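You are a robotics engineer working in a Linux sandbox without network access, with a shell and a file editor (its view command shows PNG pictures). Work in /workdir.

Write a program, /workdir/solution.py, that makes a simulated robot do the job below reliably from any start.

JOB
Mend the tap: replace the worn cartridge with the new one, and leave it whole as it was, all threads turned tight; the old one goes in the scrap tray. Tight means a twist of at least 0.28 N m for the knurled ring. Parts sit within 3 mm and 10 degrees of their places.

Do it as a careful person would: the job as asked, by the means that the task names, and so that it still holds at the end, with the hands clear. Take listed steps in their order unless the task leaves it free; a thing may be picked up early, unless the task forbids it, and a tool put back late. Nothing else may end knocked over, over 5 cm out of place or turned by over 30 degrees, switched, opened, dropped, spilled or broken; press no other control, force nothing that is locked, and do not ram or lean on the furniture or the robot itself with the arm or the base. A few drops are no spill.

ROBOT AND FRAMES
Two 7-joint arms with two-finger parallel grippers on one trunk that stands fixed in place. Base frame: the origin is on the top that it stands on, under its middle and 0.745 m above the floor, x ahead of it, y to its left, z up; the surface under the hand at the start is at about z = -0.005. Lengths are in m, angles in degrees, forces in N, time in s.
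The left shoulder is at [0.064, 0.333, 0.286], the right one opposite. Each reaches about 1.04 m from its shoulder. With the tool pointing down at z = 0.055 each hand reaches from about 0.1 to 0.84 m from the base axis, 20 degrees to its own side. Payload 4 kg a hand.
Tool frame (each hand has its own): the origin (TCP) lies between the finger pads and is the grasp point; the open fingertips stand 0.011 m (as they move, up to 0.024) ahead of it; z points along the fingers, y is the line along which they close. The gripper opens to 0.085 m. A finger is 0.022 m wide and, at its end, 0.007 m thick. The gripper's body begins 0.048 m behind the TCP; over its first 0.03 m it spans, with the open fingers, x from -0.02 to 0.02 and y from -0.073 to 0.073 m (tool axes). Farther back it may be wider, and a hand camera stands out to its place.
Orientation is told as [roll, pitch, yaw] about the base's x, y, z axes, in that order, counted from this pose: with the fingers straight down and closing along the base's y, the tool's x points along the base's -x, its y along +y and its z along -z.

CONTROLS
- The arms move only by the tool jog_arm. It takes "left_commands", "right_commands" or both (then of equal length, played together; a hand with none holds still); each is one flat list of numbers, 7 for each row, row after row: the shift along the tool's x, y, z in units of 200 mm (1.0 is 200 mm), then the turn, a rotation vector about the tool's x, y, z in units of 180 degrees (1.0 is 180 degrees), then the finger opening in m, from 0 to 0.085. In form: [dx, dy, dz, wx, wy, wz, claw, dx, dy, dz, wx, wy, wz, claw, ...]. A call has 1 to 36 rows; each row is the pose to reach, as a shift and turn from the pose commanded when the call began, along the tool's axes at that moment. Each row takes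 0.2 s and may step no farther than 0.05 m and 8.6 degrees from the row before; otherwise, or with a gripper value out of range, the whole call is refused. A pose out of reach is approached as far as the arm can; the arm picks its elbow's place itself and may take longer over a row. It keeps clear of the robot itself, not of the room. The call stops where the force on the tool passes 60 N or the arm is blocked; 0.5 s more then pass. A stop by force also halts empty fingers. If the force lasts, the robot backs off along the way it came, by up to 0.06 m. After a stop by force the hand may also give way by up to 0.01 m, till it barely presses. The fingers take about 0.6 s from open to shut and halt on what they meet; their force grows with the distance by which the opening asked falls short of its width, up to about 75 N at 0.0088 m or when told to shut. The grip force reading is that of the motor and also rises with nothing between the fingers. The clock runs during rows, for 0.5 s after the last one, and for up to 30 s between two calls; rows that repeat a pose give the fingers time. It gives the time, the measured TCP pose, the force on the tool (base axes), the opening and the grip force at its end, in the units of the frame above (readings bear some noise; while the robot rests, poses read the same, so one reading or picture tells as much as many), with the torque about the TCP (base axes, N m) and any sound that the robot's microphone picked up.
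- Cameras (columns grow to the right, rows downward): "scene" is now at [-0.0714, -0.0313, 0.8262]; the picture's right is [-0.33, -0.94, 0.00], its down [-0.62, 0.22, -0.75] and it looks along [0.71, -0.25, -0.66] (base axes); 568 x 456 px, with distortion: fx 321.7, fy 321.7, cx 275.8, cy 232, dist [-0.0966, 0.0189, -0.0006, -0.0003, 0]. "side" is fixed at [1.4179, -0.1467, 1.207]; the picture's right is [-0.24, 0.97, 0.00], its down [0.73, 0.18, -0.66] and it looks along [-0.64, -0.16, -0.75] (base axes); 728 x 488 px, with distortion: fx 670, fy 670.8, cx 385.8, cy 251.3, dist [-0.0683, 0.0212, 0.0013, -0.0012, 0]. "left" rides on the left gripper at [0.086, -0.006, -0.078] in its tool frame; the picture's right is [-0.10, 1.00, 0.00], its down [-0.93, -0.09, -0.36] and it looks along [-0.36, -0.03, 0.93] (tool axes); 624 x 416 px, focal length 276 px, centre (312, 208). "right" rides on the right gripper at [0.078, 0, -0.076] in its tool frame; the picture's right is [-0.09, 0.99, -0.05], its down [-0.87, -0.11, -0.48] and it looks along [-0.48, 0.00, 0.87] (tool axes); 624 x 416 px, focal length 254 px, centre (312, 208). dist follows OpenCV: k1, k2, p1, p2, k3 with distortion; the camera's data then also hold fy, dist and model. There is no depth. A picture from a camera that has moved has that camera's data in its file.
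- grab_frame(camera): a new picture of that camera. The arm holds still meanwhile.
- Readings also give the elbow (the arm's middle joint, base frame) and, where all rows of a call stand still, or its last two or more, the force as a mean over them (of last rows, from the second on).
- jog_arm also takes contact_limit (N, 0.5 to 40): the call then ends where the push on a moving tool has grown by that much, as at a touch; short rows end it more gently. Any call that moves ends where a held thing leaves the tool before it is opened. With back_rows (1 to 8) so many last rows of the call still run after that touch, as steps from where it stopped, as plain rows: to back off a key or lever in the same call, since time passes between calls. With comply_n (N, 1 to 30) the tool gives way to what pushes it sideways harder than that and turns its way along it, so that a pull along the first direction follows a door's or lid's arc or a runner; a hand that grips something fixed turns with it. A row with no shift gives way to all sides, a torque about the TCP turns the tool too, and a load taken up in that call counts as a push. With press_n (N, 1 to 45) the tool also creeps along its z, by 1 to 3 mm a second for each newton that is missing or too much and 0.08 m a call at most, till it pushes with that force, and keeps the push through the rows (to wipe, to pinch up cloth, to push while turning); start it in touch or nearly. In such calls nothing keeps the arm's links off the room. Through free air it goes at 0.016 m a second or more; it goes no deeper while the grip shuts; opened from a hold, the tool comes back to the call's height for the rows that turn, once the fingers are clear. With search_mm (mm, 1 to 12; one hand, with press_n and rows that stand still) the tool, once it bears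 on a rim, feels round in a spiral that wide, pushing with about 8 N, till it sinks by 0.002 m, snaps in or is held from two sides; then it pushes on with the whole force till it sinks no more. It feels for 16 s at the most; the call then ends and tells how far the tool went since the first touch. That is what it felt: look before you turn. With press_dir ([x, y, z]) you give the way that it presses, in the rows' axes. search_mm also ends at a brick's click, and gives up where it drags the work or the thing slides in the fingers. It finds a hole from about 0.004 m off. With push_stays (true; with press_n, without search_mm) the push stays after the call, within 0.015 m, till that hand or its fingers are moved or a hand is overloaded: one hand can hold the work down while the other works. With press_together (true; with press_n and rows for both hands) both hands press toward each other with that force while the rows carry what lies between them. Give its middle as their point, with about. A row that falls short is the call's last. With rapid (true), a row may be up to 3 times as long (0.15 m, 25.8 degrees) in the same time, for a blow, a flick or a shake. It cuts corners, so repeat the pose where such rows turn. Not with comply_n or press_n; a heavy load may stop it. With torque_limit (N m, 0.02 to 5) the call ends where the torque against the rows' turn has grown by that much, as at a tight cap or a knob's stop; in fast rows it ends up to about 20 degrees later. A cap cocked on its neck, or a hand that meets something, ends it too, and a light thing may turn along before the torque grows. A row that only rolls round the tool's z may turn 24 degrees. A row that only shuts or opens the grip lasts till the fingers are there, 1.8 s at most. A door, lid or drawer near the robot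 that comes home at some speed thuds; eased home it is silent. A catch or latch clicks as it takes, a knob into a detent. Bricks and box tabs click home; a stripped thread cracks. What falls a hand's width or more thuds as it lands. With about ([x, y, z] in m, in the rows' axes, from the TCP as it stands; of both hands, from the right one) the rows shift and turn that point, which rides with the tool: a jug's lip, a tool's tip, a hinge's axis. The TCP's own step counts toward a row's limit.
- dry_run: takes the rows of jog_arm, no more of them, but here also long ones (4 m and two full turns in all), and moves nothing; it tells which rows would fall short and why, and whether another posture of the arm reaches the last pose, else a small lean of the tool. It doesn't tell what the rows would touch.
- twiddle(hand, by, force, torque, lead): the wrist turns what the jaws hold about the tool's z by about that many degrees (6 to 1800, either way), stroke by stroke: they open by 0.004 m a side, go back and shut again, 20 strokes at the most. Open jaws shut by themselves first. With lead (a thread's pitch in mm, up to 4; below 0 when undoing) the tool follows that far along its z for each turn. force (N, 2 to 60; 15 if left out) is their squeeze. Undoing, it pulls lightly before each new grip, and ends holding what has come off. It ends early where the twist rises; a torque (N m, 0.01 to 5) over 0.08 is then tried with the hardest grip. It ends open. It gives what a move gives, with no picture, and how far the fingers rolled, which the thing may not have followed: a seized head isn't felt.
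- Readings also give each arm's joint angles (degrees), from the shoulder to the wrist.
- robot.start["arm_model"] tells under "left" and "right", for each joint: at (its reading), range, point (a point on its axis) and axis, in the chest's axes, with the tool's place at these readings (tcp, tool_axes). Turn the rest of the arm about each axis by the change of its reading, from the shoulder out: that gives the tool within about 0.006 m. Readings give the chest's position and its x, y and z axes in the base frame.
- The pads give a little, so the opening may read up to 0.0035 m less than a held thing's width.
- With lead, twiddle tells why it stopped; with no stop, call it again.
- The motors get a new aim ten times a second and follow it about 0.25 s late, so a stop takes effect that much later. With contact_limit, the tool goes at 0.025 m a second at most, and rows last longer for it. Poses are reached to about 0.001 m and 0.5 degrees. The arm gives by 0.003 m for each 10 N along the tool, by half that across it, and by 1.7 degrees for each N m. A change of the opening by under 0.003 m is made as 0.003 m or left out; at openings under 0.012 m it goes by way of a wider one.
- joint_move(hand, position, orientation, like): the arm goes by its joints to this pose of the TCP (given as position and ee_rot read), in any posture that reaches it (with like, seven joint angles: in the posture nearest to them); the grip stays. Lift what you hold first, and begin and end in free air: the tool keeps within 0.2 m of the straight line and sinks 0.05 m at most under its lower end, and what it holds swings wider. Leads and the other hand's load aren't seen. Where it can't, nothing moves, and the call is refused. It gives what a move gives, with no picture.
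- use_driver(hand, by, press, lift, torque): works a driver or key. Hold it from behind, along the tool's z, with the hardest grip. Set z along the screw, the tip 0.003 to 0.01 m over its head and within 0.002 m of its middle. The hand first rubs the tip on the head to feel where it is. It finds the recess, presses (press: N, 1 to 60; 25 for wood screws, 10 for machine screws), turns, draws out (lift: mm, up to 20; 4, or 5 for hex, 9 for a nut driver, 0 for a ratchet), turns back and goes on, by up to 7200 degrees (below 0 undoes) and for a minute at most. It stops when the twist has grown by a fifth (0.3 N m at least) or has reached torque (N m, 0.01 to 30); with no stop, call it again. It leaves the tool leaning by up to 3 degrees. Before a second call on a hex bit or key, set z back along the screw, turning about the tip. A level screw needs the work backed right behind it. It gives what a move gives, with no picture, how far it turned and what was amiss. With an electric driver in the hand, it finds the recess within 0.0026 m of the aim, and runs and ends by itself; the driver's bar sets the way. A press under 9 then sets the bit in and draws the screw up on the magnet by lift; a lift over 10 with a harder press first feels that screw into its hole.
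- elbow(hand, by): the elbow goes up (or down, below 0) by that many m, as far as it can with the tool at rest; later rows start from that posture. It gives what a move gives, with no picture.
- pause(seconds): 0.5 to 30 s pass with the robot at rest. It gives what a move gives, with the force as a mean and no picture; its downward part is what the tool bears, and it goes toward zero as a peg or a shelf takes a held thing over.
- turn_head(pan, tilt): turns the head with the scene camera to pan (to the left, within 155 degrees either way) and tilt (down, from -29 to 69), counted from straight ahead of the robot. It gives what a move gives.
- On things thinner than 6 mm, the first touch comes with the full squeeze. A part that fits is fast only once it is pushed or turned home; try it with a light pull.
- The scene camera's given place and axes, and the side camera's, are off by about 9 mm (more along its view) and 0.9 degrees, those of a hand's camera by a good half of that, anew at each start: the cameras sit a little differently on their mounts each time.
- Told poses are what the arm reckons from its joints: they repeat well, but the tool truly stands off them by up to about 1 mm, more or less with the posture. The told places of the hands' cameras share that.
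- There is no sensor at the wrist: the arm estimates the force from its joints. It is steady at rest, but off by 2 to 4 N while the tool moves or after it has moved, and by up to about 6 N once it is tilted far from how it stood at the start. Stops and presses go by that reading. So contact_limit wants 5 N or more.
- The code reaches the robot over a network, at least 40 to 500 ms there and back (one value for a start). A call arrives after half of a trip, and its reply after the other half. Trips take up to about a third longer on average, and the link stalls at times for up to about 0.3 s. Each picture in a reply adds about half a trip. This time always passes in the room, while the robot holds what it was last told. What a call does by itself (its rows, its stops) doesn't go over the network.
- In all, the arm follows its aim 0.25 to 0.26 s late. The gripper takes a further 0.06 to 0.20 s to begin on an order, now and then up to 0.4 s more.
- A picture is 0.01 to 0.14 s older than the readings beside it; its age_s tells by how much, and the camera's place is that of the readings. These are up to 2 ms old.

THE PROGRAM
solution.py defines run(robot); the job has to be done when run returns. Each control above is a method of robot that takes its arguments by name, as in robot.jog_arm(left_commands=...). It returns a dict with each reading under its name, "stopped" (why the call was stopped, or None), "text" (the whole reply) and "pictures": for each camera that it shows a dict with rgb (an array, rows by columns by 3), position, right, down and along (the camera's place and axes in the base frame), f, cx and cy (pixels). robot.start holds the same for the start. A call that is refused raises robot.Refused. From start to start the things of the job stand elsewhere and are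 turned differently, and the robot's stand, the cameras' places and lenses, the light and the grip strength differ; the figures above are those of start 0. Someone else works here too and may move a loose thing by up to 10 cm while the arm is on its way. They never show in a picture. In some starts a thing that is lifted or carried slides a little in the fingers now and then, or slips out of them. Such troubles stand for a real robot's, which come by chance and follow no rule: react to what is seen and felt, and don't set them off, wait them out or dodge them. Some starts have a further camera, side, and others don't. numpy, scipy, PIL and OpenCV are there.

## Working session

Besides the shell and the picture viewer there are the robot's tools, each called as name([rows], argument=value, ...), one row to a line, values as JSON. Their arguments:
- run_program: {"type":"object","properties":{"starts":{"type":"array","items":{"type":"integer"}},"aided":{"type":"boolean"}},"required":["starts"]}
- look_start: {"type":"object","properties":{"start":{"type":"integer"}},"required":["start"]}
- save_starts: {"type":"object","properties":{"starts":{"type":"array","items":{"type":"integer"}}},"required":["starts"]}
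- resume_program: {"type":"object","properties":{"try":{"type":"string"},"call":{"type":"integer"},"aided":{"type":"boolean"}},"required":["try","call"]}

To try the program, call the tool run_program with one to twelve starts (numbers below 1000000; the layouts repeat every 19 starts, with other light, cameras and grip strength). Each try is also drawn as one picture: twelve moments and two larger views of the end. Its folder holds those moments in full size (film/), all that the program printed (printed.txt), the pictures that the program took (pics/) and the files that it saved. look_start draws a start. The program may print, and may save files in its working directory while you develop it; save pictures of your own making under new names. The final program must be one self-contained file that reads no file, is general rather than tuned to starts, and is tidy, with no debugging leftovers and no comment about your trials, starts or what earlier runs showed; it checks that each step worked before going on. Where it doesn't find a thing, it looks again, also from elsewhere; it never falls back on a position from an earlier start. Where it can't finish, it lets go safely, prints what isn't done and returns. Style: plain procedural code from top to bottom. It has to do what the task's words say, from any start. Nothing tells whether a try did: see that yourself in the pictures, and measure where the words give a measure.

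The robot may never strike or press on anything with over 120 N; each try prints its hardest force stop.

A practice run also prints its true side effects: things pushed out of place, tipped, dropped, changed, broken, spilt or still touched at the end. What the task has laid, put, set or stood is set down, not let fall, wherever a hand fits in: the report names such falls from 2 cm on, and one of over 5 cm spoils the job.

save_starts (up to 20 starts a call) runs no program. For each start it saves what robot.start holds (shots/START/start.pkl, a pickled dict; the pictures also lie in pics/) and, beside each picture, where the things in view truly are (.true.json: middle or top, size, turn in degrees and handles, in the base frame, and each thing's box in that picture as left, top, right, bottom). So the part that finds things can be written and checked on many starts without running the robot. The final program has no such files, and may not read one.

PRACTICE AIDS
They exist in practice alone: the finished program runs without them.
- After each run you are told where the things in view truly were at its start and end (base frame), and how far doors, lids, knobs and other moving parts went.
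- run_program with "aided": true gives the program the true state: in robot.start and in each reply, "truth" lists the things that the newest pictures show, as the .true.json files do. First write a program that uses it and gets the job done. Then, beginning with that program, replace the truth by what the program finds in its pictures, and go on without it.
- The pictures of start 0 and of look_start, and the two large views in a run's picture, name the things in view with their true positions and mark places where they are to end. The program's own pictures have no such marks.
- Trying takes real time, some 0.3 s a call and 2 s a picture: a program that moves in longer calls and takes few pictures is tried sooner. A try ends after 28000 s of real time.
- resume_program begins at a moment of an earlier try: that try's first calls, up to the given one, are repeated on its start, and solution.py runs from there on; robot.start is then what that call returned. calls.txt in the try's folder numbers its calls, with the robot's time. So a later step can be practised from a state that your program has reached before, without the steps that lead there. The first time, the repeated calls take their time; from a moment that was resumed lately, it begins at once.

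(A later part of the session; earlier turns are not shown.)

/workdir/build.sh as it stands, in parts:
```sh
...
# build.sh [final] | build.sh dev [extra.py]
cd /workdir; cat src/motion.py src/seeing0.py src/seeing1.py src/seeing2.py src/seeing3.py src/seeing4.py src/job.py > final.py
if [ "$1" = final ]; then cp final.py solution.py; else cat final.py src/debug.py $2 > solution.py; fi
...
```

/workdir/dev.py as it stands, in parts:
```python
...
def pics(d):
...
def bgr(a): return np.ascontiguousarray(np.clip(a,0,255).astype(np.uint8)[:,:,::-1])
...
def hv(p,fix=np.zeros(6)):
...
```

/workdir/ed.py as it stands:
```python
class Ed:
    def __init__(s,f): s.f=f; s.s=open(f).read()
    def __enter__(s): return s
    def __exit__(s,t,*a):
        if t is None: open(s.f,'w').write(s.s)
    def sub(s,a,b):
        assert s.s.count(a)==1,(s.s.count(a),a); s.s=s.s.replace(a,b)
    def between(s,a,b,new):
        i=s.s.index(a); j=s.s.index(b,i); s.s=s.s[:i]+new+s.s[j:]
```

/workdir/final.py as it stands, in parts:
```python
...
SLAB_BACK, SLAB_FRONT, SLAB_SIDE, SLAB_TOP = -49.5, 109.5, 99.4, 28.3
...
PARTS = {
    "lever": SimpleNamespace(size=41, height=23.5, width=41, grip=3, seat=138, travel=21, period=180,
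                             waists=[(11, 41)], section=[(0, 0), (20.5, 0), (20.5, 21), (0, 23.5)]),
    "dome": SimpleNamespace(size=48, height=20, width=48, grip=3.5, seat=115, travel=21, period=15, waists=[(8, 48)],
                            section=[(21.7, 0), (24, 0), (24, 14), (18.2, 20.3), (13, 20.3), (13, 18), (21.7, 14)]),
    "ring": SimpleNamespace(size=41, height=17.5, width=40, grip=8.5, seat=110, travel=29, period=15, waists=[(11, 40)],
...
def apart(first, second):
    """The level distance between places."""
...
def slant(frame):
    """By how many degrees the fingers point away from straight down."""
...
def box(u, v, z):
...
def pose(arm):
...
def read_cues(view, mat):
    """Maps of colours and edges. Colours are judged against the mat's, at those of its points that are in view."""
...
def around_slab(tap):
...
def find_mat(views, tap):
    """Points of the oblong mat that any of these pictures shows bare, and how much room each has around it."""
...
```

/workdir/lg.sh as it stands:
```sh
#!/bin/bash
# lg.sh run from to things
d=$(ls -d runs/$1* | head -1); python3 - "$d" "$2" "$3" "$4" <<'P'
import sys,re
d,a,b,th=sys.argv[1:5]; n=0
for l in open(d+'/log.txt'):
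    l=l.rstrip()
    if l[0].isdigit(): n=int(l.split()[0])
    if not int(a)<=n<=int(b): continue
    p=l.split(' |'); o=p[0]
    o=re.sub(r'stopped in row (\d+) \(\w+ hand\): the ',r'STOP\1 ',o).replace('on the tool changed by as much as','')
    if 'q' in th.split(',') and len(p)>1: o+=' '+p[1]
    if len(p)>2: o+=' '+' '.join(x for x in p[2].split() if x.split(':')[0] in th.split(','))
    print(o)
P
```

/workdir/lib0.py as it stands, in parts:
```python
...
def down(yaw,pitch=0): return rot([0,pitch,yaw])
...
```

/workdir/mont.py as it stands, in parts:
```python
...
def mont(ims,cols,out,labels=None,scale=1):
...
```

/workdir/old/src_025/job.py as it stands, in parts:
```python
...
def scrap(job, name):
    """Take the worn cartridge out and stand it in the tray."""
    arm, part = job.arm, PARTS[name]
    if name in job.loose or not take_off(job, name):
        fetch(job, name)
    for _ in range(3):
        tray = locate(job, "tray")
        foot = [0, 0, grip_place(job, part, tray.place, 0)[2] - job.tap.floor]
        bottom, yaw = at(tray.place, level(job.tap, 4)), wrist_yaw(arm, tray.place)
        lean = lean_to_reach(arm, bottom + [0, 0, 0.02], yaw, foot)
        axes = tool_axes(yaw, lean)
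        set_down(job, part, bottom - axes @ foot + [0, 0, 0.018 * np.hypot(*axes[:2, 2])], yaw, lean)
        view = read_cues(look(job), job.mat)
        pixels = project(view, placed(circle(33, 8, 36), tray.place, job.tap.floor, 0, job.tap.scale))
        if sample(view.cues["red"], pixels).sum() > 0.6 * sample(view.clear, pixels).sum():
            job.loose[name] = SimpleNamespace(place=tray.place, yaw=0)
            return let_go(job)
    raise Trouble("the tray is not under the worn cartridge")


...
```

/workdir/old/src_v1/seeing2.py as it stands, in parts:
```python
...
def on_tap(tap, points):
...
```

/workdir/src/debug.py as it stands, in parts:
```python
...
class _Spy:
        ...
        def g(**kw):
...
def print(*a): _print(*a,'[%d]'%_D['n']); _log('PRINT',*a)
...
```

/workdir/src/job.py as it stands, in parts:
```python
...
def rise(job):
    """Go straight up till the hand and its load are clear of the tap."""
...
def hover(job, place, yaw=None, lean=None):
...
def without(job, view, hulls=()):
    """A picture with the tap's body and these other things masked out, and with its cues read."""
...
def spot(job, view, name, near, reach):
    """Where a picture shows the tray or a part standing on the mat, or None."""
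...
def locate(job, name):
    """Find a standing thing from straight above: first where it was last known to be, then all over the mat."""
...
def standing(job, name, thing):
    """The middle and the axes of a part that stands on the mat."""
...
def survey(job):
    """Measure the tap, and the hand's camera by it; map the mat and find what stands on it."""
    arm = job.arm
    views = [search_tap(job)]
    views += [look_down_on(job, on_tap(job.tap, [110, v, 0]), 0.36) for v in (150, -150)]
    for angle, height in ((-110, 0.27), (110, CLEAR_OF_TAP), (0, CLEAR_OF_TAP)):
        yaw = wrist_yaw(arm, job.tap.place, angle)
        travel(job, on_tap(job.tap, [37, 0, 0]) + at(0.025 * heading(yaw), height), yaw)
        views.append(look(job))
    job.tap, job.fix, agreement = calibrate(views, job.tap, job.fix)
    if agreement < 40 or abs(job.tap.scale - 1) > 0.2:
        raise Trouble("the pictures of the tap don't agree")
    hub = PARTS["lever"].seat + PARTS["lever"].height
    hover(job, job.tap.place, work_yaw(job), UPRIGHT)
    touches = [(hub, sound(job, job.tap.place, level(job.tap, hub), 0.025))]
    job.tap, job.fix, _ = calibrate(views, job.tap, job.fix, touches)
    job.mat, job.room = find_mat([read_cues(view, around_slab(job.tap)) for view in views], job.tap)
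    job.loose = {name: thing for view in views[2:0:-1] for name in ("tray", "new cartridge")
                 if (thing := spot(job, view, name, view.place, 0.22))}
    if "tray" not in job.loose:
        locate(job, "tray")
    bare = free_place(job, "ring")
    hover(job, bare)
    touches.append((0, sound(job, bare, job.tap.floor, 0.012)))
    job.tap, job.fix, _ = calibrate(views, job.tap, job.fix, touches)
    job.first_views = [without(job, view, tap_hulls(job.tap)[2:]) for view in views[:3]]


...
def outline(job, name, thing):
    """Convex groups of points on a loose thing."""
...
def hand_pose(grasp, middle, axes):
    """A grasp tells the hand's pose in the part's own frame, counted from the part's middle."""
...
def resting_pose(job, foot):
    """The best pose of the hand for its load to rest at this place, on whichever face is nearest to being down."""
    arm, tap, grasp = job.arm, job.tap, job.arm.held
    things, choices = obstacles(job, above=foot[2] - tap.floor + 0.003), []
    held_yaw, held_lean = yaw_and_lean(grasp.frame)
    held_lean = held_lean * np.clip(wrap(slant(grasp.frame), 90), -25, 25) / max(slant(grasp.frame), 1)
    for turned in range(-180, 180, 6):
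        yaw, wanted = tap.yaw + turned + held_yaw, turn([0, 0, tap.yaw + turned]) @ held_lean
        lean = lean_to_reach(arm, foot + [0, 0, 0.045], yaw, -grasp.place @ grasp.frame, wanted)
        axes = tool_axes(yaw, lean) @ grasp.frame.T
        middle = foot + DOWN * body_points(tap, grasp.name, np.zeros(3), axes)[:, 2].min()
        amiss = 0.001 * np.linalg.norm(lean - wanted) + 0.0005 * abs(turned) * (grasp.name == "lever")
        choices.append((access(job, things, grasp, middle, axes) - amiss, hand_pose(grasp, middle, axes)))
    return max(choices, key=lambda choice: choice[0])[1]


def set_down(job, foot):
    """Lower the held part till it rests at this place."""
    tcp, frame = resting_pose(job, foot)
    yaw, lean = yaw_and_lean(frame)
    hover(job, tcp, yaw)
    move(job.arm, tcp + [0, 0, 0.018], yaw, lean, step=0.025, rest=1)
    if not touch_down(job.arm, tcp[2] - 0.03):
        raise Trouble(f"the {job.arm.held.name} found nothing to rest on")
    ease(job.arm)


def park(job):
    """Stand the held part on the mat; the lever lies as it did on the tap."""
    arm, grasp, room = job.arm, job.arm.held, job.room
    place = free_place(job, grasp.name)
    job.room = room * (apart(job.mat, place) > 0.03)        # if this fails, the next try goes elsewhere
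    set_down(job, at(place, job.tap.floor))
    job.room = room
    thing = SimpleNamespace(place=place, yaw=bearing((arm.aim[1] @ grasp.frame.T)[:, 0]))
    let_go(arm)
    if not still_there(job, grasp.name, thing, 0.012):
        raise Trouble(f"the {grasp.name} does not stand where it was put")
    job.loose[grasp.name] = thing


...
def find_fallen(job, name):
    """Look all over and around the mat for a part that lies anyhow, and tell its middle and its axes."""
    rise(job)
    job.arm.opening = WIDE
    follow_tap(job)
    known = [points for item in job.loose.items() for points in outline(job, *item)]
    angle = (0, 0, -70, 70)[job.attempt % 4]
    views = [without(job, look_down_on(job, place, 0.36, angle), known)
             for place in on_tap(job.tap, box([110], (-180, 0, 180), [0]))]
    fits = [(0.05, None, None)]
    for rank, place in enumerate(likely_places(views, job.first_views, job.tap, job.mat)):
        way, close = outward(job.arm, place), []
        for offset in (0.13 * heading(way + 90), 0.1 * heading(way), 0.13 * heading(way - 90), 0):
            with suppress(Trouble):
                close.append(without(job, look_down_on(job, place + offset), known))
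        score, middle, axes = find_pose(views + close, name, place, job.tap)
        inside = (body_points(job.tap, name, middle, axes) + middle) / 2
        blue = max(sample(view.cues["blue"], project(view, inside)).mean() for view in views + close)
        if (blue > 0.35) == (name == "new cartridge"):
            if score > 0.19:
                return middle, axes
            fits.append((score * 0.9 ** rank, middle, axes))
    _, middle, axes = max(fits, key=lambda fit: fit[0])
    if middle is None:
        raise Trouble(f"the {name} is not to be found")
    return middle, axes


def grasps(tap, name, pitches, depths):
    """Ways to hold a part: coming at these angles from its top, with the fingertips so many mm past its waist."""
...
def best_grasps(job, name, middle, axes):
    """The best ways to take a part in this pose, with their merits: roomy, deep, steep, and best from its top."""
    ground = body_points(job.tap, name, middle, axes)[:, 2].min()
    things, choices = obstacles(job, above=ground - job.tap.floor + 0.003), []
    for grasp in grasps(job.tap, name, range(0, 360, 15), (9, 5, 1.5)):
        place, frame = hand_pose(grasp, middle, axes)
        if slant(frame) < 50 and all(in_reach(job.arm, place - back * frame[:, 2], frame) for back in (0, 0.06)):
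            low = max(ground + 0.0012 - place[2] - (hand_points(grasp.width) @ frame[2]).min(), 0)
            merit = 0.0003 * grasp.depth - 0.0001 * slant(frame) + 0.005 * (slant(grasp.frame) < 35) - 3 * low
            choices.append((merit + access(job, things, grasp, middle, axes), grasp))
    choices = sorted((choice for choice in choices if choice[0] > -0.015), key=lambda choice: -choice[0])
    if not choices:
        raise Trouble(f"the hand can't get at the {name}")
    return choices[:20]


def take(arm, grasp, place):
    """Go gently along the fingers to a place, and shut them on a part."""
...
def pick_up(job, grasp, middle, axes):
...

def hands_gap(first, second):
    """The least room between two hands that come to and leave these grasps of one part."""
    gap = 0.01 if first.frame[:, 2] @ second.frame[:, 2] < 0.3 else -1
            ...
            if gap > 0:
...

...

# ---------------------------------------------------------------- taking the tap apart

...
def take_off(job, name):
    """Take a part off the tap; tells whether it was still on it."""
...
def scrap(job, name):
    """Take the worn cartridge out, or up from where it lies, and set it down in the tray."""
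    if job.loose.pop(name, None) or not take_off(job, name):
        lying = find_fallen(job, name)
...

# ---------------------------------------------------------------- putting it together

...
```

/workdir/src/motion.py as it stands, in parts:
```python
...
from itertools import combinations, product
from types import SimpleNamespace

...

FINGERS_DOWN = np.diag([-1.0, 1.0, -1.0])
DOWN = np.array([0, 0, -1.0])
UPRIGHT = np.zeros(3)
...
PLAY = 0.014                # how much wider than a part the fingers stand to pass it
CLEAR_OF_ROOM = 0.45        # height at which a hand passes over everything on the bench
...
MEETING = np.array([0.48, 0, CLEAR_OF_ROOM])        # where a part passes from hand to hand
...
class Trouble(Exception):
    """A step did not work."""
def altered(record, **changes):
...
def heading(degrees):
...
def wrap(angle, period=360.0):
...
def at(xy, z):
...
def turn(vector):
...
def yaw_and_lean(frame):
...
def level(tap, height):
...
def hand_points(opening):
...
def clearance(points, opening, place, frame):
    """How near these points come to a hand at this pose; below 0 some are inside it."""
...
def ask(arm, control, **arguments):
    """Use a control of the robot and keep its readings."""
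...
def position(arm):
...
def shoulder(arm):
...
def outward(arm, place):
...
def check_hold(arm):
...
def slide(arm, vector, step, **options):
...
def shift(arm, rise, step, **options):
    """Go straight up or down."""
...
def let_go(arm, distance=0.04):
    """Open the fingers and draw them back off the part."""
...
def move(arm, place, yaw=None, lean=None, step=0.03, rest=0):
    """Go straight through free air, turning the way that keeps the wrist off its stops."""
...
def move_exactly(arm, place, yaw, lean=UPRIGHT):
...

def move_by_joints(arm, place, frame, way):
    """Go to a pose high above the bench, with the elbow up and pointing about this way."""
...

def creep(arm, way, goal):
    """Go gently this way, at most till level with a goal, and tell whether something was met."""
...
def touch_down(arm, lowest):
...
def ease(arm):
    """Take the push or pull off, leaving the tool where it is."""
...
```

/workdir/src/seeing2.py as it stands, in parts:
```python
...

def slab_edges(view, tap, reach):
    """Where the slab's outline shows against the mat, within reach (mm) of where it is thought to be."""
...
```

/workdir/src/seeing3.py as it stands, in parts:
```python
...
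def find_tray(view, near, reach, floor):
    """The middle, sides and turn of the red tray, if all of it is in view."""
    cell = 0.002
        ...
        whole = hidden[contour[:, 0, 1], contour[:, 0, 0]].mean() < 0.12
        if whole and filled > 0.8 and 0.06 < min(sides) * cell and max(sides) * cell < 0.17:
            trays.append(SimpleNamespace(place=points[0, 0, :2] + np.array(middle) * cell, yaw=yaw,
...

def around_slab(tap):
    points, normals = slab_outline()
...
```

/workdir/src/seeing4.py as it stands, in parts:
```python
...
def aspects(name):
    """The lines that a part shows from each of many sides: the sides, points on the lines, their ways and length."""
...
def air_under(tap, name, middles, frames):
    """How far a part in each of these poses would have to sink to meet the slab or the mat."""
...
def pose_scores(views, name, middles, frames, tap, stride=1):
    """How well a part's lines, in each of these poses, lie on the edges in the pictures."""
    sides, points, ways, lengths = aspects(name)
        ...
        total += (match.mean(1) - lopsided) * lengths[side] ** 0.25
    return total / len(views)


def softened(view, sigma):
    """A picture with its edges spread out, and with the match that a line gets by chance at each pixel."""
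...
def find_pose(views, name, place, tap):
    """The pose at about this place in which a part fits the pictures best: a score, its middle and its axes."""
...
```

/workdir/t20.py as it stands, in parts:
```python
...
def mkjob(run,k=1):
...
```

View /workdir/tmp/m.png

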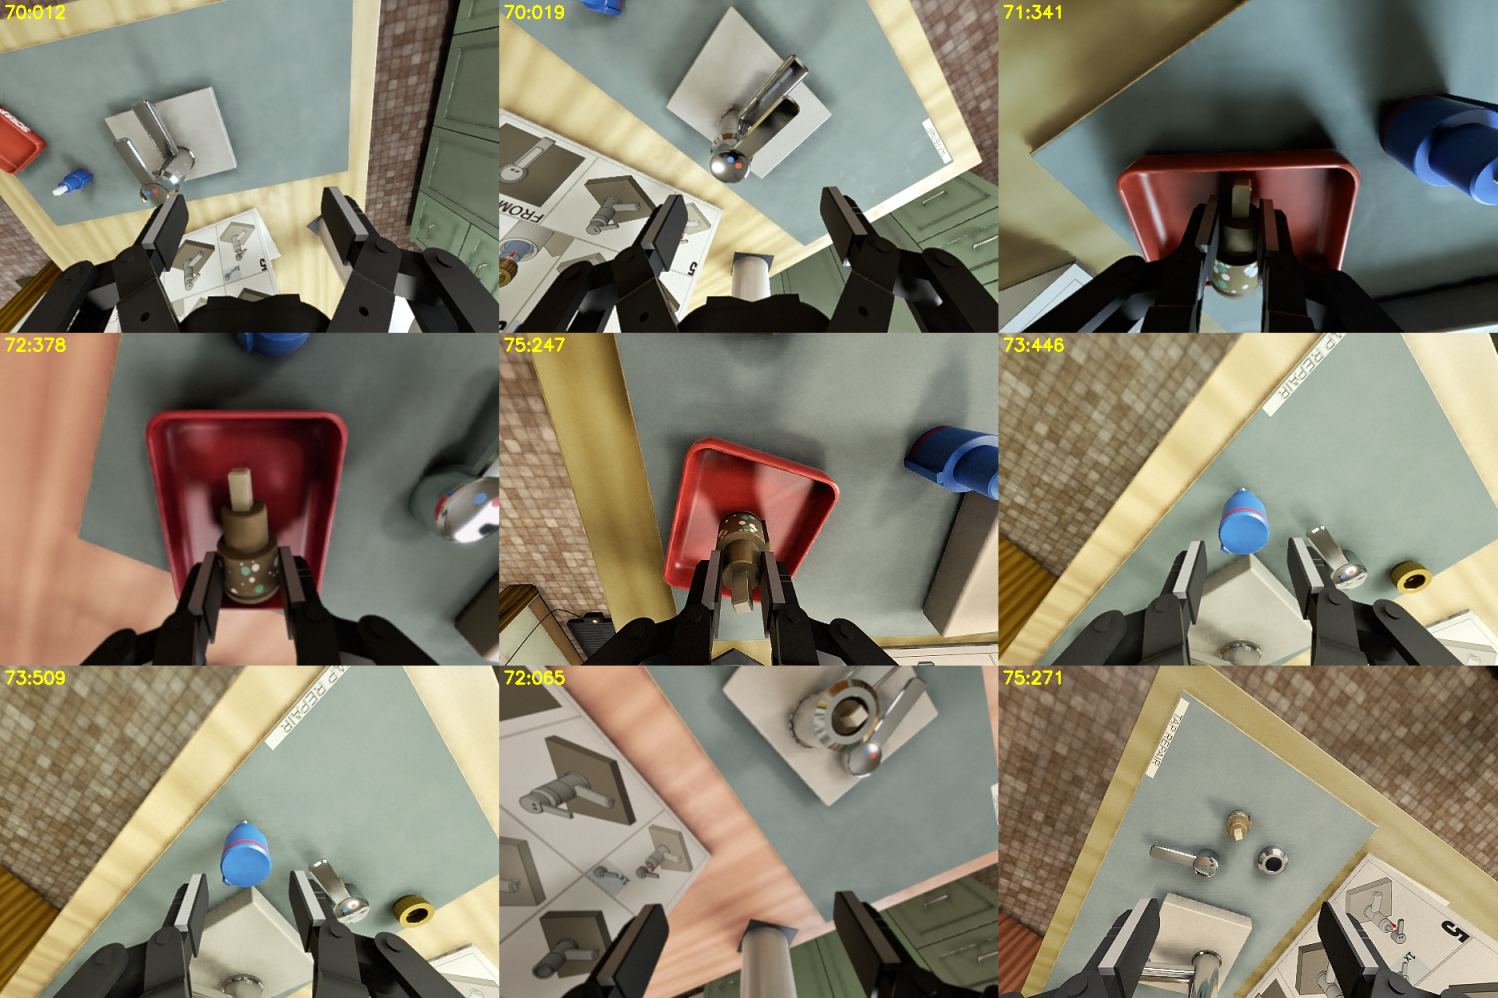

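```bash
cd /workdir && grep -E "^## (spot|calib)" runs/029_start70/log.txt | head -14 | cut -c1-200; cat > t21.py <<'E'
from dev import *
P=pics('runs/029_start70')[:12]; s=P[-1]['state']; tap=s['tap']; V=[hv(p,s['fix']) for p in P]
mat,room=find_mat([read_cues(v,around_slab(tap)) for v in V[:6]],tap); ims=[]
for k in (1,7,10):
    v=read_cues(V[k],mat); ims+=[bgr(v.rgb),bgr(np.dstack([v.cues['red']]*3)*255)]
mont(ims[::2]+ims[1::2],3,'tmp/m.png',[1,7,10]*2,0.7)
E
python3 t21.py
```

```text
## spot ('tray', namespace(place=array([ 0.7046, -0.0714]), yaw=77.19573211669922, sides=array([0.0982, 0.1272])))
## spot ('new cartridge', namespace(place=array([ 0.558 , -0.0804]), yaw=None))
## calibrate (namespace(place=array([ 0.4495, -0.2539]), yaw=np.float64(-33.11765133515123), floor=np.float64(0.004788021287568301), scale=np.float64(0.9290083496784735)), array([ 4.8026,  6.1875, -1.
## calibrate (namespace(place=array([ 0.4495, -0.2539]), yaw=np.float64(-33.11774474462084), floor=np.float64(0.005526583331143709), scale=np.float64(0.9289000411407861)), array([ 4.795 ,  6.5646, -2.
## spot ('tray', None)
## spot ('new cartridge', None)
## spot ('tray', None)
## spot ('new cartridge', namespace(place=array([ 0.5747, -0.0828]), yaw=None))
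## spot ('tray', None)
## spot ('tray', None)
## spot ('tray', None)
## spot ('tray', None)
## spot ('tray', None)
## spot ('tray', None)
```

View /workdir/tmp/m.png

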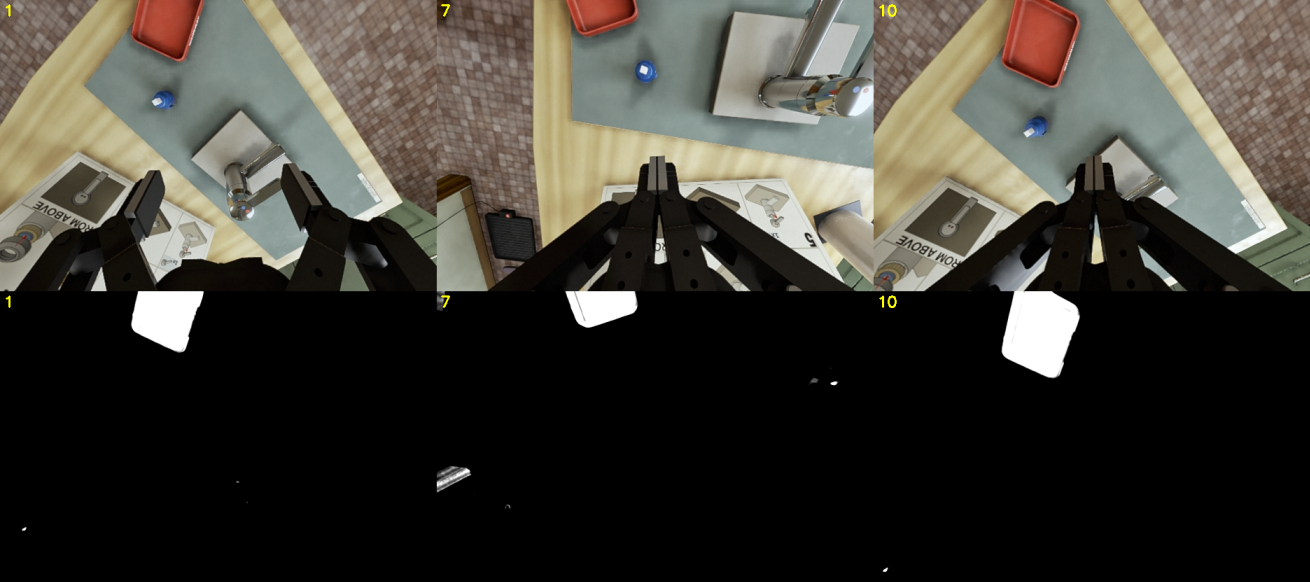

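```bash
cd /workdir && g(){ ./lg.sh 029_start$1 $2 $3 $4 | grep -v " pic \|raise_elbow\|look_down_on" | sed -E 's/ T \[[^]]*\]//; s/ t [0-9.]+//; s/np.float64//g; s/array//g' | cut -c1-190; echo; }; g 31 225 276 chro; g 31 722 730 new; g 72 55 122 leve; grep -h DROP runs/029_start{31,38,69}/log.txt
```

```text
## find_pose ('dome', (0.08), ([ 0.7668, -0.2596,  0.0247]), ([0.997 , 0.0739, 0.0232]), ([-0.0269,  0.0499,  0.9984]))
## find_pose ('dome', (0.04), ([ 0.7054, -0.3467,  0.0116]), ([-0.0842,  0.9964,  0.    ]), ([-0.9964, -0.0842,  0.    ]))
## find_pose ('dome', (0.07), ([0.4763, 0.1623, 0.0149]), ([ 0.9764,  0.0857, -0.1984]), ([0.1435, 0.4293, 0.8917]))
## find_pose ('dome', (0.08), ([0.5235, 0.2012, 0.0349]), ([ 0.1936, -0.9811,  0.    ]), ([0.9811, 0.1936, 0.    ]))
## find_pose ('dome', (0.08), ([0.5116, 0.2794, 0.017 ]), ([ 0.2499, -0.9683,  0.    ]), ([0.9683, 0.2499, 0.    ]))
265 move<travel<hover [533.8 -43.0 231.1] [0.1 0.0 101.3] F [1.0 1.1 0.7] w 85.2   chro:529,-21,48/48/0
266 move<move_exactly<pick_up [533.4 -43.1 122.6] [0.0 -15.0 101.6] F [0.7 1.4 0.7] w 63.1   chro:529,-21,48/48/0
267 move<move_exactly<pick_up [533.3 -41.9 124.0] [0.0 -15.0 101.6] F [1.1 1.4 0.4] w 63.1   chro:529,-21,48/48/0
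268 move<move_exactly<pick_up [533.5 -43.0 122.8] [0.0 -15.0 101.6] F [0.3 1.6 0.5] w 63.1   chro:529,-21,48/48/0
269 slide<creep<take [530.7 -27.3 65.0] [0.0 -15.0 101.6] F [-0.7 0.0 -0.7] w 63.1   chro:529,-21,48/48/0
270 slide<take<pick_up [530.7 -27.3 64.9] [0.0 -15.0 101.6] F [-0.5 0.1 -0.5] w 63.1   chro:529,-21,48/48/0
271 grip<take<pick_up [530.8 -27.3 65.1] [0.0 -15.0 101.6] F [-0.4 -0.1 -0.5] w 50.4   chro:529,-21,48/48/0
272 slide<pick_up<stand_up [533.3 -43.5 123.2] [0.0 -14.9 101.6] F [0.1 1.0 -0.7] w 50.4   chro:532,-37,105/48/0
## pick_up w0.049 d1.5 phi15
## free_place ('dome', ([ 0.5488, -0.1213]))
273 move<rise<travel [533.8 -42.7 232.1] [-0.2 0.1 101.4] F [0.2 1.3 -1.4] w 50.4   chro:533,-41,213/47/15
274 move<travel<hover [546.5 -125.6 231.3] [-1.6 0.7 67.3] F [0.6 1.0 -0.7] w 50.4   chro:547,-124,212/13/16
275 move<set_down<park [546.3 -126.3 85.2] [-0.3 -11.9 67.3] F [-0.6 1.0 1.3] w 3.2 STOP7 held thing left the tool; (M) {'heard': 'thud'} chro:533,-102,17/-46/0
## PRINT Trying to take the dome off: the dome slipped out of the fingers.
276 slide<ease<get_clear [546.3 -126.3 85.2] [-0.3 -11.9 67.3] F [-0.3 1.3 1.4] w 0.0   chro:533,-102,17/-46/0

## find_pose ('new cartridge', (0.27), ([0.6607, 0.2673, 0.0235]), ([ 0.9902, -0.1395,  0.    ]), ([ 0.1395,  0.9902, -0.    ]))
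724 move<travel<hover [669.2 266.3 231.3] [0.1 0.0 172.1] F [0.5 1.5 0.9] w 85.2   new:660,267,23/82/90
725 move<move_exactly<pick_up [669.0 265.9 98.4] [0.1 -0.1 172.2] F [0.7 0.3 0.2] w 38.9   new:660,267,23/82/90
726 slide<creep<take [669.3 265.7 38.8] [0.1 -0.1 172.2] F [1.0 1.3 -0.4] w 38.9   new:660,267,23/82/90
727 slide<take<pick_up [669.3 265.7 38.9] [0.1 -0.1 172.2] F [1.0 1.3 -0.5] w 38.9   new:660,267,23/82/90
728 grip<take<pick_up [669.3 265.7 39.0] [0.1 -0.1 172.2] F [0.8 1.5 0.1] w 24.0   new:660,266,23/82/90
729 slide<pick_up<stand_up [669.4 265.9 78.6] [0.1 0.0 172.2] F [0.5 1.1 -2.0] w 0.0 STOP7 held thing left the tool; (M)  new:673,263,24/82/90
## PRINT Trying to put the new cartridge in: the new cartridge slipped out of the fingers.
730 slide<ease<get_clear [669.4 265.9 78.6] [0.1 -0.1 172.2] F [0.3 1.0 -2.1] w 0.0   new:673,263,24/82/90

55 move<rise<find_fallen [456.3 -247.4 229.4] [-0.2 0.1 153.1] F [-0.9 1.1 -1.2] w 22.3   leve:468,-317,46/82/0
56 move<travel<hover [456.5 -248.1 228.7] [0.3 0.0 152.7] F [-0.3 0.4 -2.5] w 84.9   leve:468,-317,46/82/0
## track_slab namespace(place=([ 0.4563, -0.2481]), yaw=(-27.078133508028984), floor=(0.004180219582832619), scale=(0.9366790450281713))
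## likely_places [[0.436, -0.308], [0.22, -0.544], [0.184, -0.592], [0.532, -0.032], [0.4, -0.596], [0.516, -0.324]]
## find_pose ('lever', (0.16), ([ 0.3925, -0.3089,  0.0225]), ([-0.4559, -0.89  ,  0.    ]), ([ 0.8813, -0.4515, -0.1392]))
## find_pose ('lever', (0.04), ([ 0.1802, -0.5145,  0.0478]), ([0.6692, 0.7394, 0.0741]), ([ 0.643 , -0.5261, -0.5567]))
## find_pose ('lever', (0.03), ([ 0.1493, -0.5879,  0.0341]), ([0.6591, 0.7325, 0.1704]), ([ 0.7422, -0.597 , -0.3046]))
## find_pose ('lever', (0.1), ([ 0.5305, -0.0175,  0.0326]), ([ 0.9582, -0.1096, -0.2643]), ([-0.0533,  0.8392, -0.5412]))
## find_pose ('lever', (0.15), ([ 0.4006, -0.5985, -0.001 ]), ([ 0.7863, -0.6178, -0.    ]), ([ 0.6118,  0.7787, -0.1392]))
## find_pose ('lever', (0.21), ([ 0.5046, -0.3585,  0.0236]), ([ 0.8992, -0.4375,  0.    ]), ([ 0.4332,  0.8905, -0.1392]))
113 move<travel<hover [490.6 -386.2 228.9] [0.0 -0.2 154.2] F [1.9 0.1 0.5] w 84.9   leve:468,-317,46/82/0
114 move<move_exactly<pick_up [491.2 -385.9 99.4] [-21.9 0.3 153.7] F [0.1 -0.2 -0.9] w 52.7   leve:468,-317,46/82/0
115 move<move_exactly<pick_up [490.0 -385.5 98.4] [-21.9 -0.2 154.2] F [0.8 -0.6 -1.7] w 52.7   leve:468,-317,46/82/0
116 move<move_exactly<pick_up [490.0 -385.5 98.4] [-21.9 -0.2 154.2] F [0.8 -0.5 -1.8] w 52.7   leve:468,-317,46/82/0
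117 slide<creep<take [500.2 -364.9 43.1] [-21.9 -0.3 154.3] F [0.1 -0.1 -0.9] w 52.7   leve:468,-315,46/86/0
118 slide<take<pick_up [500.3 -365.1 43.6] [-21.9 -0.2 154.2] F [0.2 -0.1 -0.8] w 52.7   leve:468,-315,46/86/0
119 grip<take<pick_up [499.8 -371.9 51.6] [-22.4 0.2 153.9] F [-6.9 -7.7 15.7] w 14.9   leve:470,-314,46/87/0
120 grip<take<pick_up [499.5 -374.8 54.0] [-22.1 -0.1 154.1] F [1.1 1.4 -0.6] w 52.7   leve:471,-312,46/88/0
121 slide<take<pick_up [490.4 -385.6 99.3] [-22.1 0.0 154.0] F [0.0 -0.4 -0.3] w 52.7   leve:471,-312,46/88/0
## PRINT Trying to take the lever off: the fingers missed the lever.
122 slide<ease<get_clear [490.5 -385.2 99.8] [-22.1 -0.1 154.1] F [1.2 -0.9 -1.5] w 52.7   leve:471,-312,46/88/0

## DROP ('lever', False) 1 17
## DROP ('dome', False) 5 23
## DROP ('ring', False) 0 17
## DROP ('new cartridge', True) 8 17
## DROP ('lever', False) 3 12
## DROP ('lever', False) 8 17
```

```bash
cd /workdir && python3 - <<'E'
from ed import Ed
with Ed('src/seeing4.py') as e:
    e.sub("    return total / len(views)\n","    return total / len(views) + 20 * np.minimum(air_under(tap, name, middles, frames) + 0.009, 0)\n")
    e.sub('''in each of these poses, lie on the edges in the pictures."""''','''in each of these poses, lie on the edges in the pictures; less for a sunken pose."""''')
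with Ed('src/seeing2.py') as e:
    e.sub("def slab_edges(",'''def slab_lines(tap):
    """The ends of the slab's twelve edges."""
    ends = box((SLAB_BACK, SLAB_FRONT), (-SLAB_SIDE, SLAB_SIDE), (0, SLAB_TOP))
    return [on_tap(tap, [a, b]) for a, b in combinations(ends, 2) if (a != b).sum() == 1]


def slab_edges(''')
with Ed('src/seeing3.py') as e:
    e.sub('''    """The middle, sides and turn of the red tray, if all of it is in view."""''','''    """The middle and sides of the red tray, or None; its turn is told only if all of it is in view."""''')
    e.between("        if whole and filled > 0.8","def around_slab",'''        if max(sides) * cell < 0.17 and (filled > 0.8 or not whole) and min(sides) * cell > (0.06 if whole else 0.04):
            trays.append(SimpleNamespace(place=points[0, 0, :2] + np.array(middle) * cell, yaw=yaw if whole else None,
                                         sides=np.array(sides) * cell))
    return min(trays, key=lambda tray: (tray.yaw is None, apart(tray.place, near)), default=None)


''')
E
cat > t22.py <<'E'
from dev import *
import re
exec(compile(open('src/job.py').read(),'src/job.py','exec'))
from multiprocessing import Pool
cv2.setNumThreads(1)
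KEY={'lever':'tap lever','dome':'chrome dome','ring':'knurled ring'}
def cases(pat):
    C=[]
    for d in sorted(glob.glob('runs/'+pat)):
        ns=[]; cur=None
        for l in open(d+'/log.txt'):
            if ' pic ' in l and 'look_down_on<find_fallen' in l: ns.append(int(l.split()[0]))
            if l.startswith('## likely_places'): cur=dict(run=d,wide=ns[-3:],places=eval(l[17:]),close=[],old=[]); C.append(cur); ns=[]
            if l.startswith('## find_pose'): cur['name']=re.search(r"'(.*?)'",l).group(1); cur['close'].append(ns); ns=[]; cur['old'].append(float(re.search(r'float64\((.*?)\)',l).group(1)))
    return [c for c in C if c['close']]
ld=lambda c,n:pickle.load(open(c['run']+'/p%03d.pkl'%n,'rb'))
def one(c):
    st=pickle.load(open(c['run']+'/state1.pkl','rb')); job=SimpleNamespace(**st); P=[ld(c,n) for n in c['wide']]; vars(job).update(P[0]['state']); n=c['name']
    T=[t for p in P for t in p['truth'] if t['name']==KEY.get(n,n) and 'centre' in t]
    known=[points for item in job.loose.items() for points in outline(job,*item)]+slab_lines(job.tap)
    mk=lambda p:without(job,hv(p,job.fix),known); V=[mk(p) for p in P]; o='%s:%d %s t%s |'%(c['run'][14:],c['wide'][0],n[:4],T and T[0]['tilt'])
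    for place,ns,old in zip(c['places'],c['close'],c['old']):
        s,m,f=find_pose(V+[mk(ld(c,k)) for k in ns],n,np.array(place),job.tap)
        e=pose_scores([softened(v,0.5) for v in job.first_views],n,m[None],f[None],job.tap)[0]
        d=T and np.linalg.norm(m+f@([32.5,0,2.5] if n=='lever' else [0,0,0])*job.tap.scale/1000-T[0]['centre'])*1000
        o+=' %s%.0f>%.0f(%.0f)%s'%('*' if T and apart(place,T[0]['centre'])<0.055 else '',old*100,s*100,e*100,'=%.0fmm,t%.0f'%(d,slant(-f)) if T and d<20 else '')
    return o
if __name__=='__main__':
    C=cases(sys.argv[1]); seen={}; C=[c for c in C if seen.setdefault((c['run'],c['name']),[]).append(1) or len(seen[c['run'],c['name']])<=(3 if c['name']=='lever' else 2)]
    print(len(C),sum(len(c['close']) for c in C),flush=True)
    for n in PARTS: aspects(n)
    for r in Pool(2).imap(one,C): print(r,flush=True)
E
(OMP_NUM_THREADS=1 OPENBLAS_NUM_THREADS=1 nohup python3 t22.py '029*' > tmp/t22.txt 2>&1 &) ; sleep 45; cat tmp/t22.txt
```

```text
35 96
```

```bash
cd /workdir && python3 - <<'E'
from ed import Ed
with Ed('src/motion.py') as e:
    e.between("def move_by_joints","def creep",'''def high_place(arm, way):
    return at(shoulder(arm)[:2] + 0.45 * heading(way), CLEAR_OF_ROOM)


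def swing(arm, way):
    """Swing the hand, high above the bench and with the elbow up, till it stands this way from the shoulder."""
    shift(arm, max(CLEAR_OF_ROOM - position(arm)[2], 0), 0.03)
    begin = outward(arm, position(arm))
    for angle in np.linspace(begin, way, int(abs(way - begin) / 45) + 2)[1:].tolist():
        try:
            ask(arm, "joint_move", hand=arm.hand, position=high_place(arm, angle).tolist(),
                orientation=[0, 0, wrap(angle + 180)], like=[-arm.side * angle, 20, 0, 55, 0, 105, 0])
            arm.aim = pose(arm)
        except Trouble:
            move(arm, high_place(arm, angle), angle + 180, UPRIGHT)
        check_hold(arm)
        if arm.reply["stopped"]:
            raise Trouble("the arm was " + arm.reply["stopped"])


''')
with Ed('src/job.py') as e:
    e.between("    job.loose = {name: thing for view in","    bare = free_place",'''    for name, view in product(("tray", "new cartridge"), views[2:0:-1]):
        if thing := spot(job, view, name, view.place, 0.22):
            job.loose[name] = thing
    locate(job, "tray")
''')
    e.between("def set_down","def park",'''def set_down(job, foot):
    """Lower the held part till it rests at this place, and tell how much higher than expected that was."""
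    tcp, frame = resting_pose(job, foot)
    yaw, lean = yaw_and_lean(frame)
    hover(job, tcp, yaw)
    move(job.arm, tcp + [0, 0, 0.022], yaw, lean, step=0.025, rest=1)
    if not touch_down(job.arm, foot[2]):
        raise Trouble(f"the {job.arm.held.name} found nothing to rest on")
    ease(job.arm)
    return position(job.arm)[2] - tcp[2]


''')
    e.sub('''above=ground - job.tap.floor + 0.003), []
    for grasp in grasps''','''above=ground - job.tap.floor + 0.003), []
    for grasp in grasps''')
    e.sub('''    choices = sorted((choice for choice in choices if choice[0] > -0.015), key=lambda choice: -choice[0])
    if not choices:
        raise Trouble(f"the hand can't get at the {name}")
    return choices[:20]
''','''    kinds = {(grasp.width, grasp.depth, round(slant(grasp.frame))): (merit, grasp)
             for merit, grasp in sorted(choices, key=MERIT) if merit > -0.015}
    if not kinds:
        raise Trouble(f"the hand can't get at the {name}")
    return sorted(kinds.values(), key=MERIT, reverse=True)[:16]
''')
    e.between("def hands_gap","# ---------------------------------------------------------------- taking the tap apart",'''def meeting_axes(giver, first, second):
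    """How a part is turned as it changes hands: the two lean alike toward each other, across the chest."""
    ways = [first.frame[:, 2], second.frame[:, 2]]
    half = np.degrees(np.arccos(np.clip(ways[0] @ ways[1], -1, 1))) / 2
    wanted = [turn([-side * half, 0, 0]) @ DOWN for side in (giver.side, -giver.side)]
    cameras = first.frame[:, 0] + 1.1 * second.frame[:, 0]
    return Rotation.align_vectors(wanted + [[1, 0, 0]], ways + [cameras], [1, 1, 0.005])[0].as_matrix()


def hands_gap(giver, first, second):
    """The least room between two hands that come to and leave these grasps; below 0 if the wrists can't do it."""
    if first.frame[:, 2] @ second.frame[:, 2] > 0.3:
        return -1
    ahead = meeting_axes(giver, first, second)[0]
    gap = 0.01 if min(ahead @ first.frame[:, 0], ahead @ second.frame[:, 0]) > -0.4 else -1
    for still, moving in ((first, second), (second, first)):
        points = still.place + hand_points(still.width) @ still.frame.T
        for more, back in ((0, 0), (PLAY, 0), (PLAY, 0.025)):
            if gap > 0:
                place = moving.place - back * moving.frame[:, 2]
                gap = min(gap, clearance(points, moving.width + more, place, moving.frame))
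    return gap


def plan_relay(job, first):
    """Grasps by which the other hand and then this one take a part over so that it ends held from its top.

    They are told after the room that they leave the hands. There are none where none are needed or none will do.
    """
    if slant(first.frame) < 35:
        return (0.01,)
    seconds = [(hands_gap(job.arm, first, second), second)
               for second in grasps(job.tap, first.name, range(90, 271, 15), [6])]
    seconds = sorted(seconds, key=MERIT, reverse=True)[:40]
    plans = [(min(gap, hands_gap(job.helper, second, third)), second, third)
             for (gap, second), third in product(seconds, grasps(job.tap, first.name, [0], [5])) if gap > 0]
    return max([(-0.02,)] + [plan for plan in plans if plan[0] > 0.001], key=MERIT)


def hand_over(giver, taker, grasp):
    """Pass a part from hand to hand, high in front of the chest."""
    axes = meeting_axes(giver, giver.held, grasp)
    stages = (giver, giver.held, 0.1), (taker, grasp, 0.1), (giver, giver.held, 0), (taker, grasp, 0.06)
    for arm, wish, back in stages:
        place, frame = hand_pose(wish, MEETING, axes)
        taker.opening = grasp.width + PLAY
        move_exactly(arm, place - back * frame[:, 2], *yaw_and_lean(frame))
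    take(taker, grasp, place)
    let_go(giver, 0.1)
    slide(taker, -0.1 * frame[:, 2], 0.015)


def turn_over(job, second, third):
    """Pass the held part to the other hand and back. If it is left in that hand, that sets it down."""
    arm, helper = job.arm, job.helper
    rise(job)
    swing(arm, 0)
    try:
        swing(helper, 0)
        hand_over(arm, helper, second)
        hand_over(helper, arm, third)
    finally:
        for each in (arm, helper):
            with suppress(Trouble):
                move(each, high_place(each, 0), 180, UPRIGHT)
        if helper.held:
            with suppress(Trouble):
                swing(arm, 90 * arm.side)
                swing(helper, outward(helper, job.tap.place))
                park(altered(job, arm=helper))
        swing(helper, 90 * helper.side)
        swing(arm, outward(arm, job.tap.place))


def stand_up(job, name, middle, axes):
    """Take a part that lies anyhow, turn it over if need be, and stand it in a good place."""
    plans = [(merit, grasp, *plan_relay(job, grasp)) for merit, grasp in best_grasps(job, name, middle, axes)]
    _, grasp, _, *relay = max(plans, key=lambda plan: plan[0] + min(plan[2], 0.006))
    pick_up(job, grasp, middle, axes)
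    if relay:
        turn_over(job, *relay)
    park(job)


''')
    e.between("    if job.loose.pop(name, None) or not take_off","# ---------------------------------------------------------------- putting it together",'''    if name in job.loose or not take_off(job, name):
        lying = standing(job, name, job.loose.pop(name)) if name in job.loose else find_fallen(job, name)
        pick_up(job, best_grasps(job, name, *lying)[0][1], *lying)
    for _ in range(3):
        place = locate(job, "tray").place
        if set_down(job, at(place, level(job.tap, 4))) < 0.009:
            break
    let_go(job.arm)
    job.loose[name] = SimpleNamespace(place=place, yaw=0)
    if apart(locate(job, "tray").place, place) > 0.02:
        raise Trouble("the tray is not under the worn cartridge")


''')
    e.s=e.s.replace("key=lambda choice: choice[0]","key=MERIT").replace("key=lambda fit: fit[0]","key=MERIT")
for f in ('src/seeing3.py','src/seeing4.py'):
    with Ed(f) as e: e.s=e.s.replace("key=lambda fit: fit[0]","key=MERIT")
with Ed('src/motion.py') as e:
    e.sub("from types import","from operator import itemgetter\nfrom types import")
    e.sub("FINGERS_DOWN = np.diag","MERIT = itemgetter(0)       # choices are tuples that begin with how good they are\nFINGERS_DOWN = np.diag")
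E
cat > t23.py <<'E'
from t20 import *
job=mkjob('runs/029_start31'); tap=job.tap
for n,tilts in (('lever',[(180,-3),(90,8),(-90,8)]),('dome',[(180,0),(90,0)]),('ring',[(180,0),(90,0)]),('new cartridge',[(180,0),(90,0)])):
  for t in tilts:
    o=''
    for yaw in (10,130):
        f=Rotation.from_euler('xyz',[*t,yaw],degrees=True).as_matrix(); m=on_tap(tap,[60,-200,0]); m[2]-=air_under(tap,n,m[None],f[None])[0]; t0=time.time()
        _,g,gap,*r=max([(merit, grasp, *plan_relay(job, grasp)) for merit, grasp in best_grasps(job,n,m,f)],key=lambda plan: plan[0] + min(plan[2], 0.006))
        o+=' | d%.0f gap%.0f '%(g.depth,gap*1000)+' '.join('w%.0f/%.0f'%(x.width*1000,slant(x.frame)) for x in [g]+r)+' %.0fs'%(time.time()-t0)
    print(n,t,o,flush=True)
E
OMP_NUM_THREADS=1 OPENBLAS_NUM_THREADS=1 timeout 570 python3 t23.py; cat tmp/t22.txt
```

```text
lever (180, -3)  | d9 gap10 w42/165 w20/90 w42/0 3s | d9 gap10 w42/165 w20/90 w42/0 4s
lever (90, 8)  | d9 gap10 w24/90 w20/105 w42/0 4s | d9 gap10 w24/90 w20/180 w42/0 4s
lever (-90, 8)  | d9 gap10 w24/90 w20/90 w42/0 7s | d9 gap10 w24/90 w20/90 w42/0 1s
dome (180, 0)  | d5 gap2 w49/165 w49/90 w49/0 2s | d5 gap2 w49/165 w49/90 w49/0 2s
dome (90, 0)  | d5 gap7 w49/90 w49/180 w49/0 4s | d9 gap8 w49/75 w49/180 w49/0 6s
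ring (180, 0)  | d2 gap1 w41/165 w41/90 w41/0 2s | d2 gap1 w41/165 w41/90 w41/0 2s
ring (90, 0)  | d9 gap4 w41/90 w41/180 w41/0 3s | d9 gap5 w41/75 w41/180 w41/0 5s
new cartridge (180, 0)  | d9 gap-20 w36/165 9s | d9 gap-20 w36/165 8s
new cartridge (90, 0)  | d9 gap9 w25/105 w36/165 w25/0 24s | d9 gap10 w25/90 w36/180 w25/0 31s
35 96
10:88 leve t91 | *13>11(-10)=5mm,t88 *14>14(-10)=1mm,t90 8>6(-1) 14>13(3) 17>14(9) 17>9(-7)
10:185 leve t90 | *18>18(-8)=1mm,t90 10>7(-0) 18>8(0) 14>13(6) 14>3(1) 15>14(2)
10:346 dome t0 | *29>30(-12)=1mm,t0
10:598 ring t0 | *58>57(-11)=2mm,t0
10:766 dome t180 | *37>38(-12)=1mm,t180
21:63 leve t177 | *34>34(-14)=1mm,t177
```

```bash
cd /workdir && sed -i 's/\[60,-200,0\]/[60,330,0]/' t23.py && OMP_NUM_THREADS=1 OPENBLAS_NUM_THREADS=1 timeout 570 python3 t23.py; sleep 400; cat tmp/t22.txt
```

```text
lever (180, -3)  | d9 gap10 w42/180 w20/90 w42/0 4s | d5 gap4 w42/180 w42/90 w20/0 3s
lever (90, 8)  | d9 gap10 w24/90 w20/105 w42/0 4s | d9 gap10 w24/90 w20/180 w42/0 5s
lever (-90, 8)  | d9 gap10 w24/90 w20/90 w42/0 6s | d9 gap10 w24/90 w20/90 w42/0 4s
dome (180, 0)  | d9 gap6 w49/180 w49/90 w49/0 2s | d9 gap6 w49/180 w49/90 w49/0 2s
dome (90, 0)  | d5 gap7 w49/90 w49/180 w49/0 5s | d5 gap7 w49/90 w49/180 w49/0 5s
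ring (180, 0)  | d5 gap4 w41/180 w41/90 w41/0 2s | d5 gap4 w41/180 w41/90 w41/0 2s
ring (90, 0)  | d9 gap4 w41/90 w41/180 w41/0 4s | d9 gap4 w41/90 w41/180 w41/0 4s
new cartridge (180, 0)  | d9 gap3 w36/180 w36/90 w36/0 10s | d9 gap3 w36/180 w36/90 w36/0 10s
new cartridge (90, 0)  | d9 gap10 w25/90 w36/180 w25/0 24s | d9 gap10 w25/90 w36/180 w25/0 25s
35 96
10:88 leve t91 | *13>11(-10)=5mm,t88 *14>14(-10)=1mm,t90 8>6(-1) 14>13(3) 17>14(9) 17>9(-7)
10:185 leve t90 | *18>18(-8)=1mm,t90 10>7(-0) 18>8(0) 14>13(6) 14>3(1) 15>14(2)
10:346 dome t0 | *29>30(-12)=1mm,t0
10:598 ring t0 | *58>57(-11)=2mm,t0
10:766 dome t180 | *37>38(-12)=1mm,t180
21:63 leve t177 | *34>34(-14)=1mm,t177
21:124 leve t94 | 7>7(0) 9>8(0) 3>3(0) 2>1(-0) 18>7(7) 13>13(10)
31:89 leve t0 | *18>13(-10)=2mm,t0 10>7(0) 10>8(-1) 8>8(10) 11>11(12) 10>10(12)
31:211 dome t0 | *18>15(-8)=2mm,t0 8>8(0) 4>2(0) 7>7(5) 8>8(6) 8>7(3)
31:293 dome t0 | *24>25(-10)=2mm,t0
31:490 new  t90 | *30>28(-9)=1mm,t90
31:547 new  t90 | *24>24(-15)=2mm,t90
38:64 leve t180 | *25>25(-11)=0mm,t177
38:101 leve t180 | 4>3(1) *24>24(-10)=1mm,t177
38:171 leve t138 | 5>2(-0) 4>4(0) 5>5(0) 12>10(9) 14>8(-5) 10>9(12)
59:60 leve t0 | *20>18(-9)=2mm,t0
69:61 leve t177 | 18>14(-7) 17>12(-8) 8>7(-0) 15>14(-14) 16>14(-13) 16>12(-8)
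69:139 leve t177 | 17>14(-7) 17>14(-2) 7>8(0) 15>14(-17) 15>15(-16) 16>3(-1)
69:218 leve t177 | 16>14(-7) 8>8(-0) 8>5(-0) 16>13(-8) 15>15(-16) 14>14(-15)
71:89 leve t0 | *23>19(-8)=1mm,t0
71:284 worn t90 | 18>12(-8) *23>25(-12)=2mm,t90
71:367 worn t90 | *25>25(-10)=3mm,t90
72:59 leve t0 | *16>14(-9)=1mm,t0 4>4(-0) 3>4(-0) 10>9(8) 15>12(5) *21>18(-9)=1mm,t0
72:139 leve t0 | *16>14(-9)=1mm,t0 7>4(0) 5>3(0) 10>10(6) 20>15(-9)=2mm,t0
72:328 worn t90 | *27>29(-11)=2mm,t90
72:404 worn t90 | *26>27(-13)=1mm,t90
72:511 ring t0 | *50>51(-9)=1mm,t0
73:110 dome t0 | *26>26(-10)=2mm,t0
73:267 new  t90 | *22>23(-11)=2mm,t90
73:342 new  t90 | *29>29(-11)=3mm,t90
74:89 leve t0 | *21>21(-9)=1mm,t0
74:173 dome t180 | *26>26(-5)=1mm,t180
74:233 dome t135 | 1>1(0) 3>2(0) -1>-1(-2) 9>8(8) 3>1(-3) 7>3(1)
75:62 leve t0 | *20>18(-8)=1mm,t0
75:263 worn t0 | *22>21(-7)=3mm,t0
```

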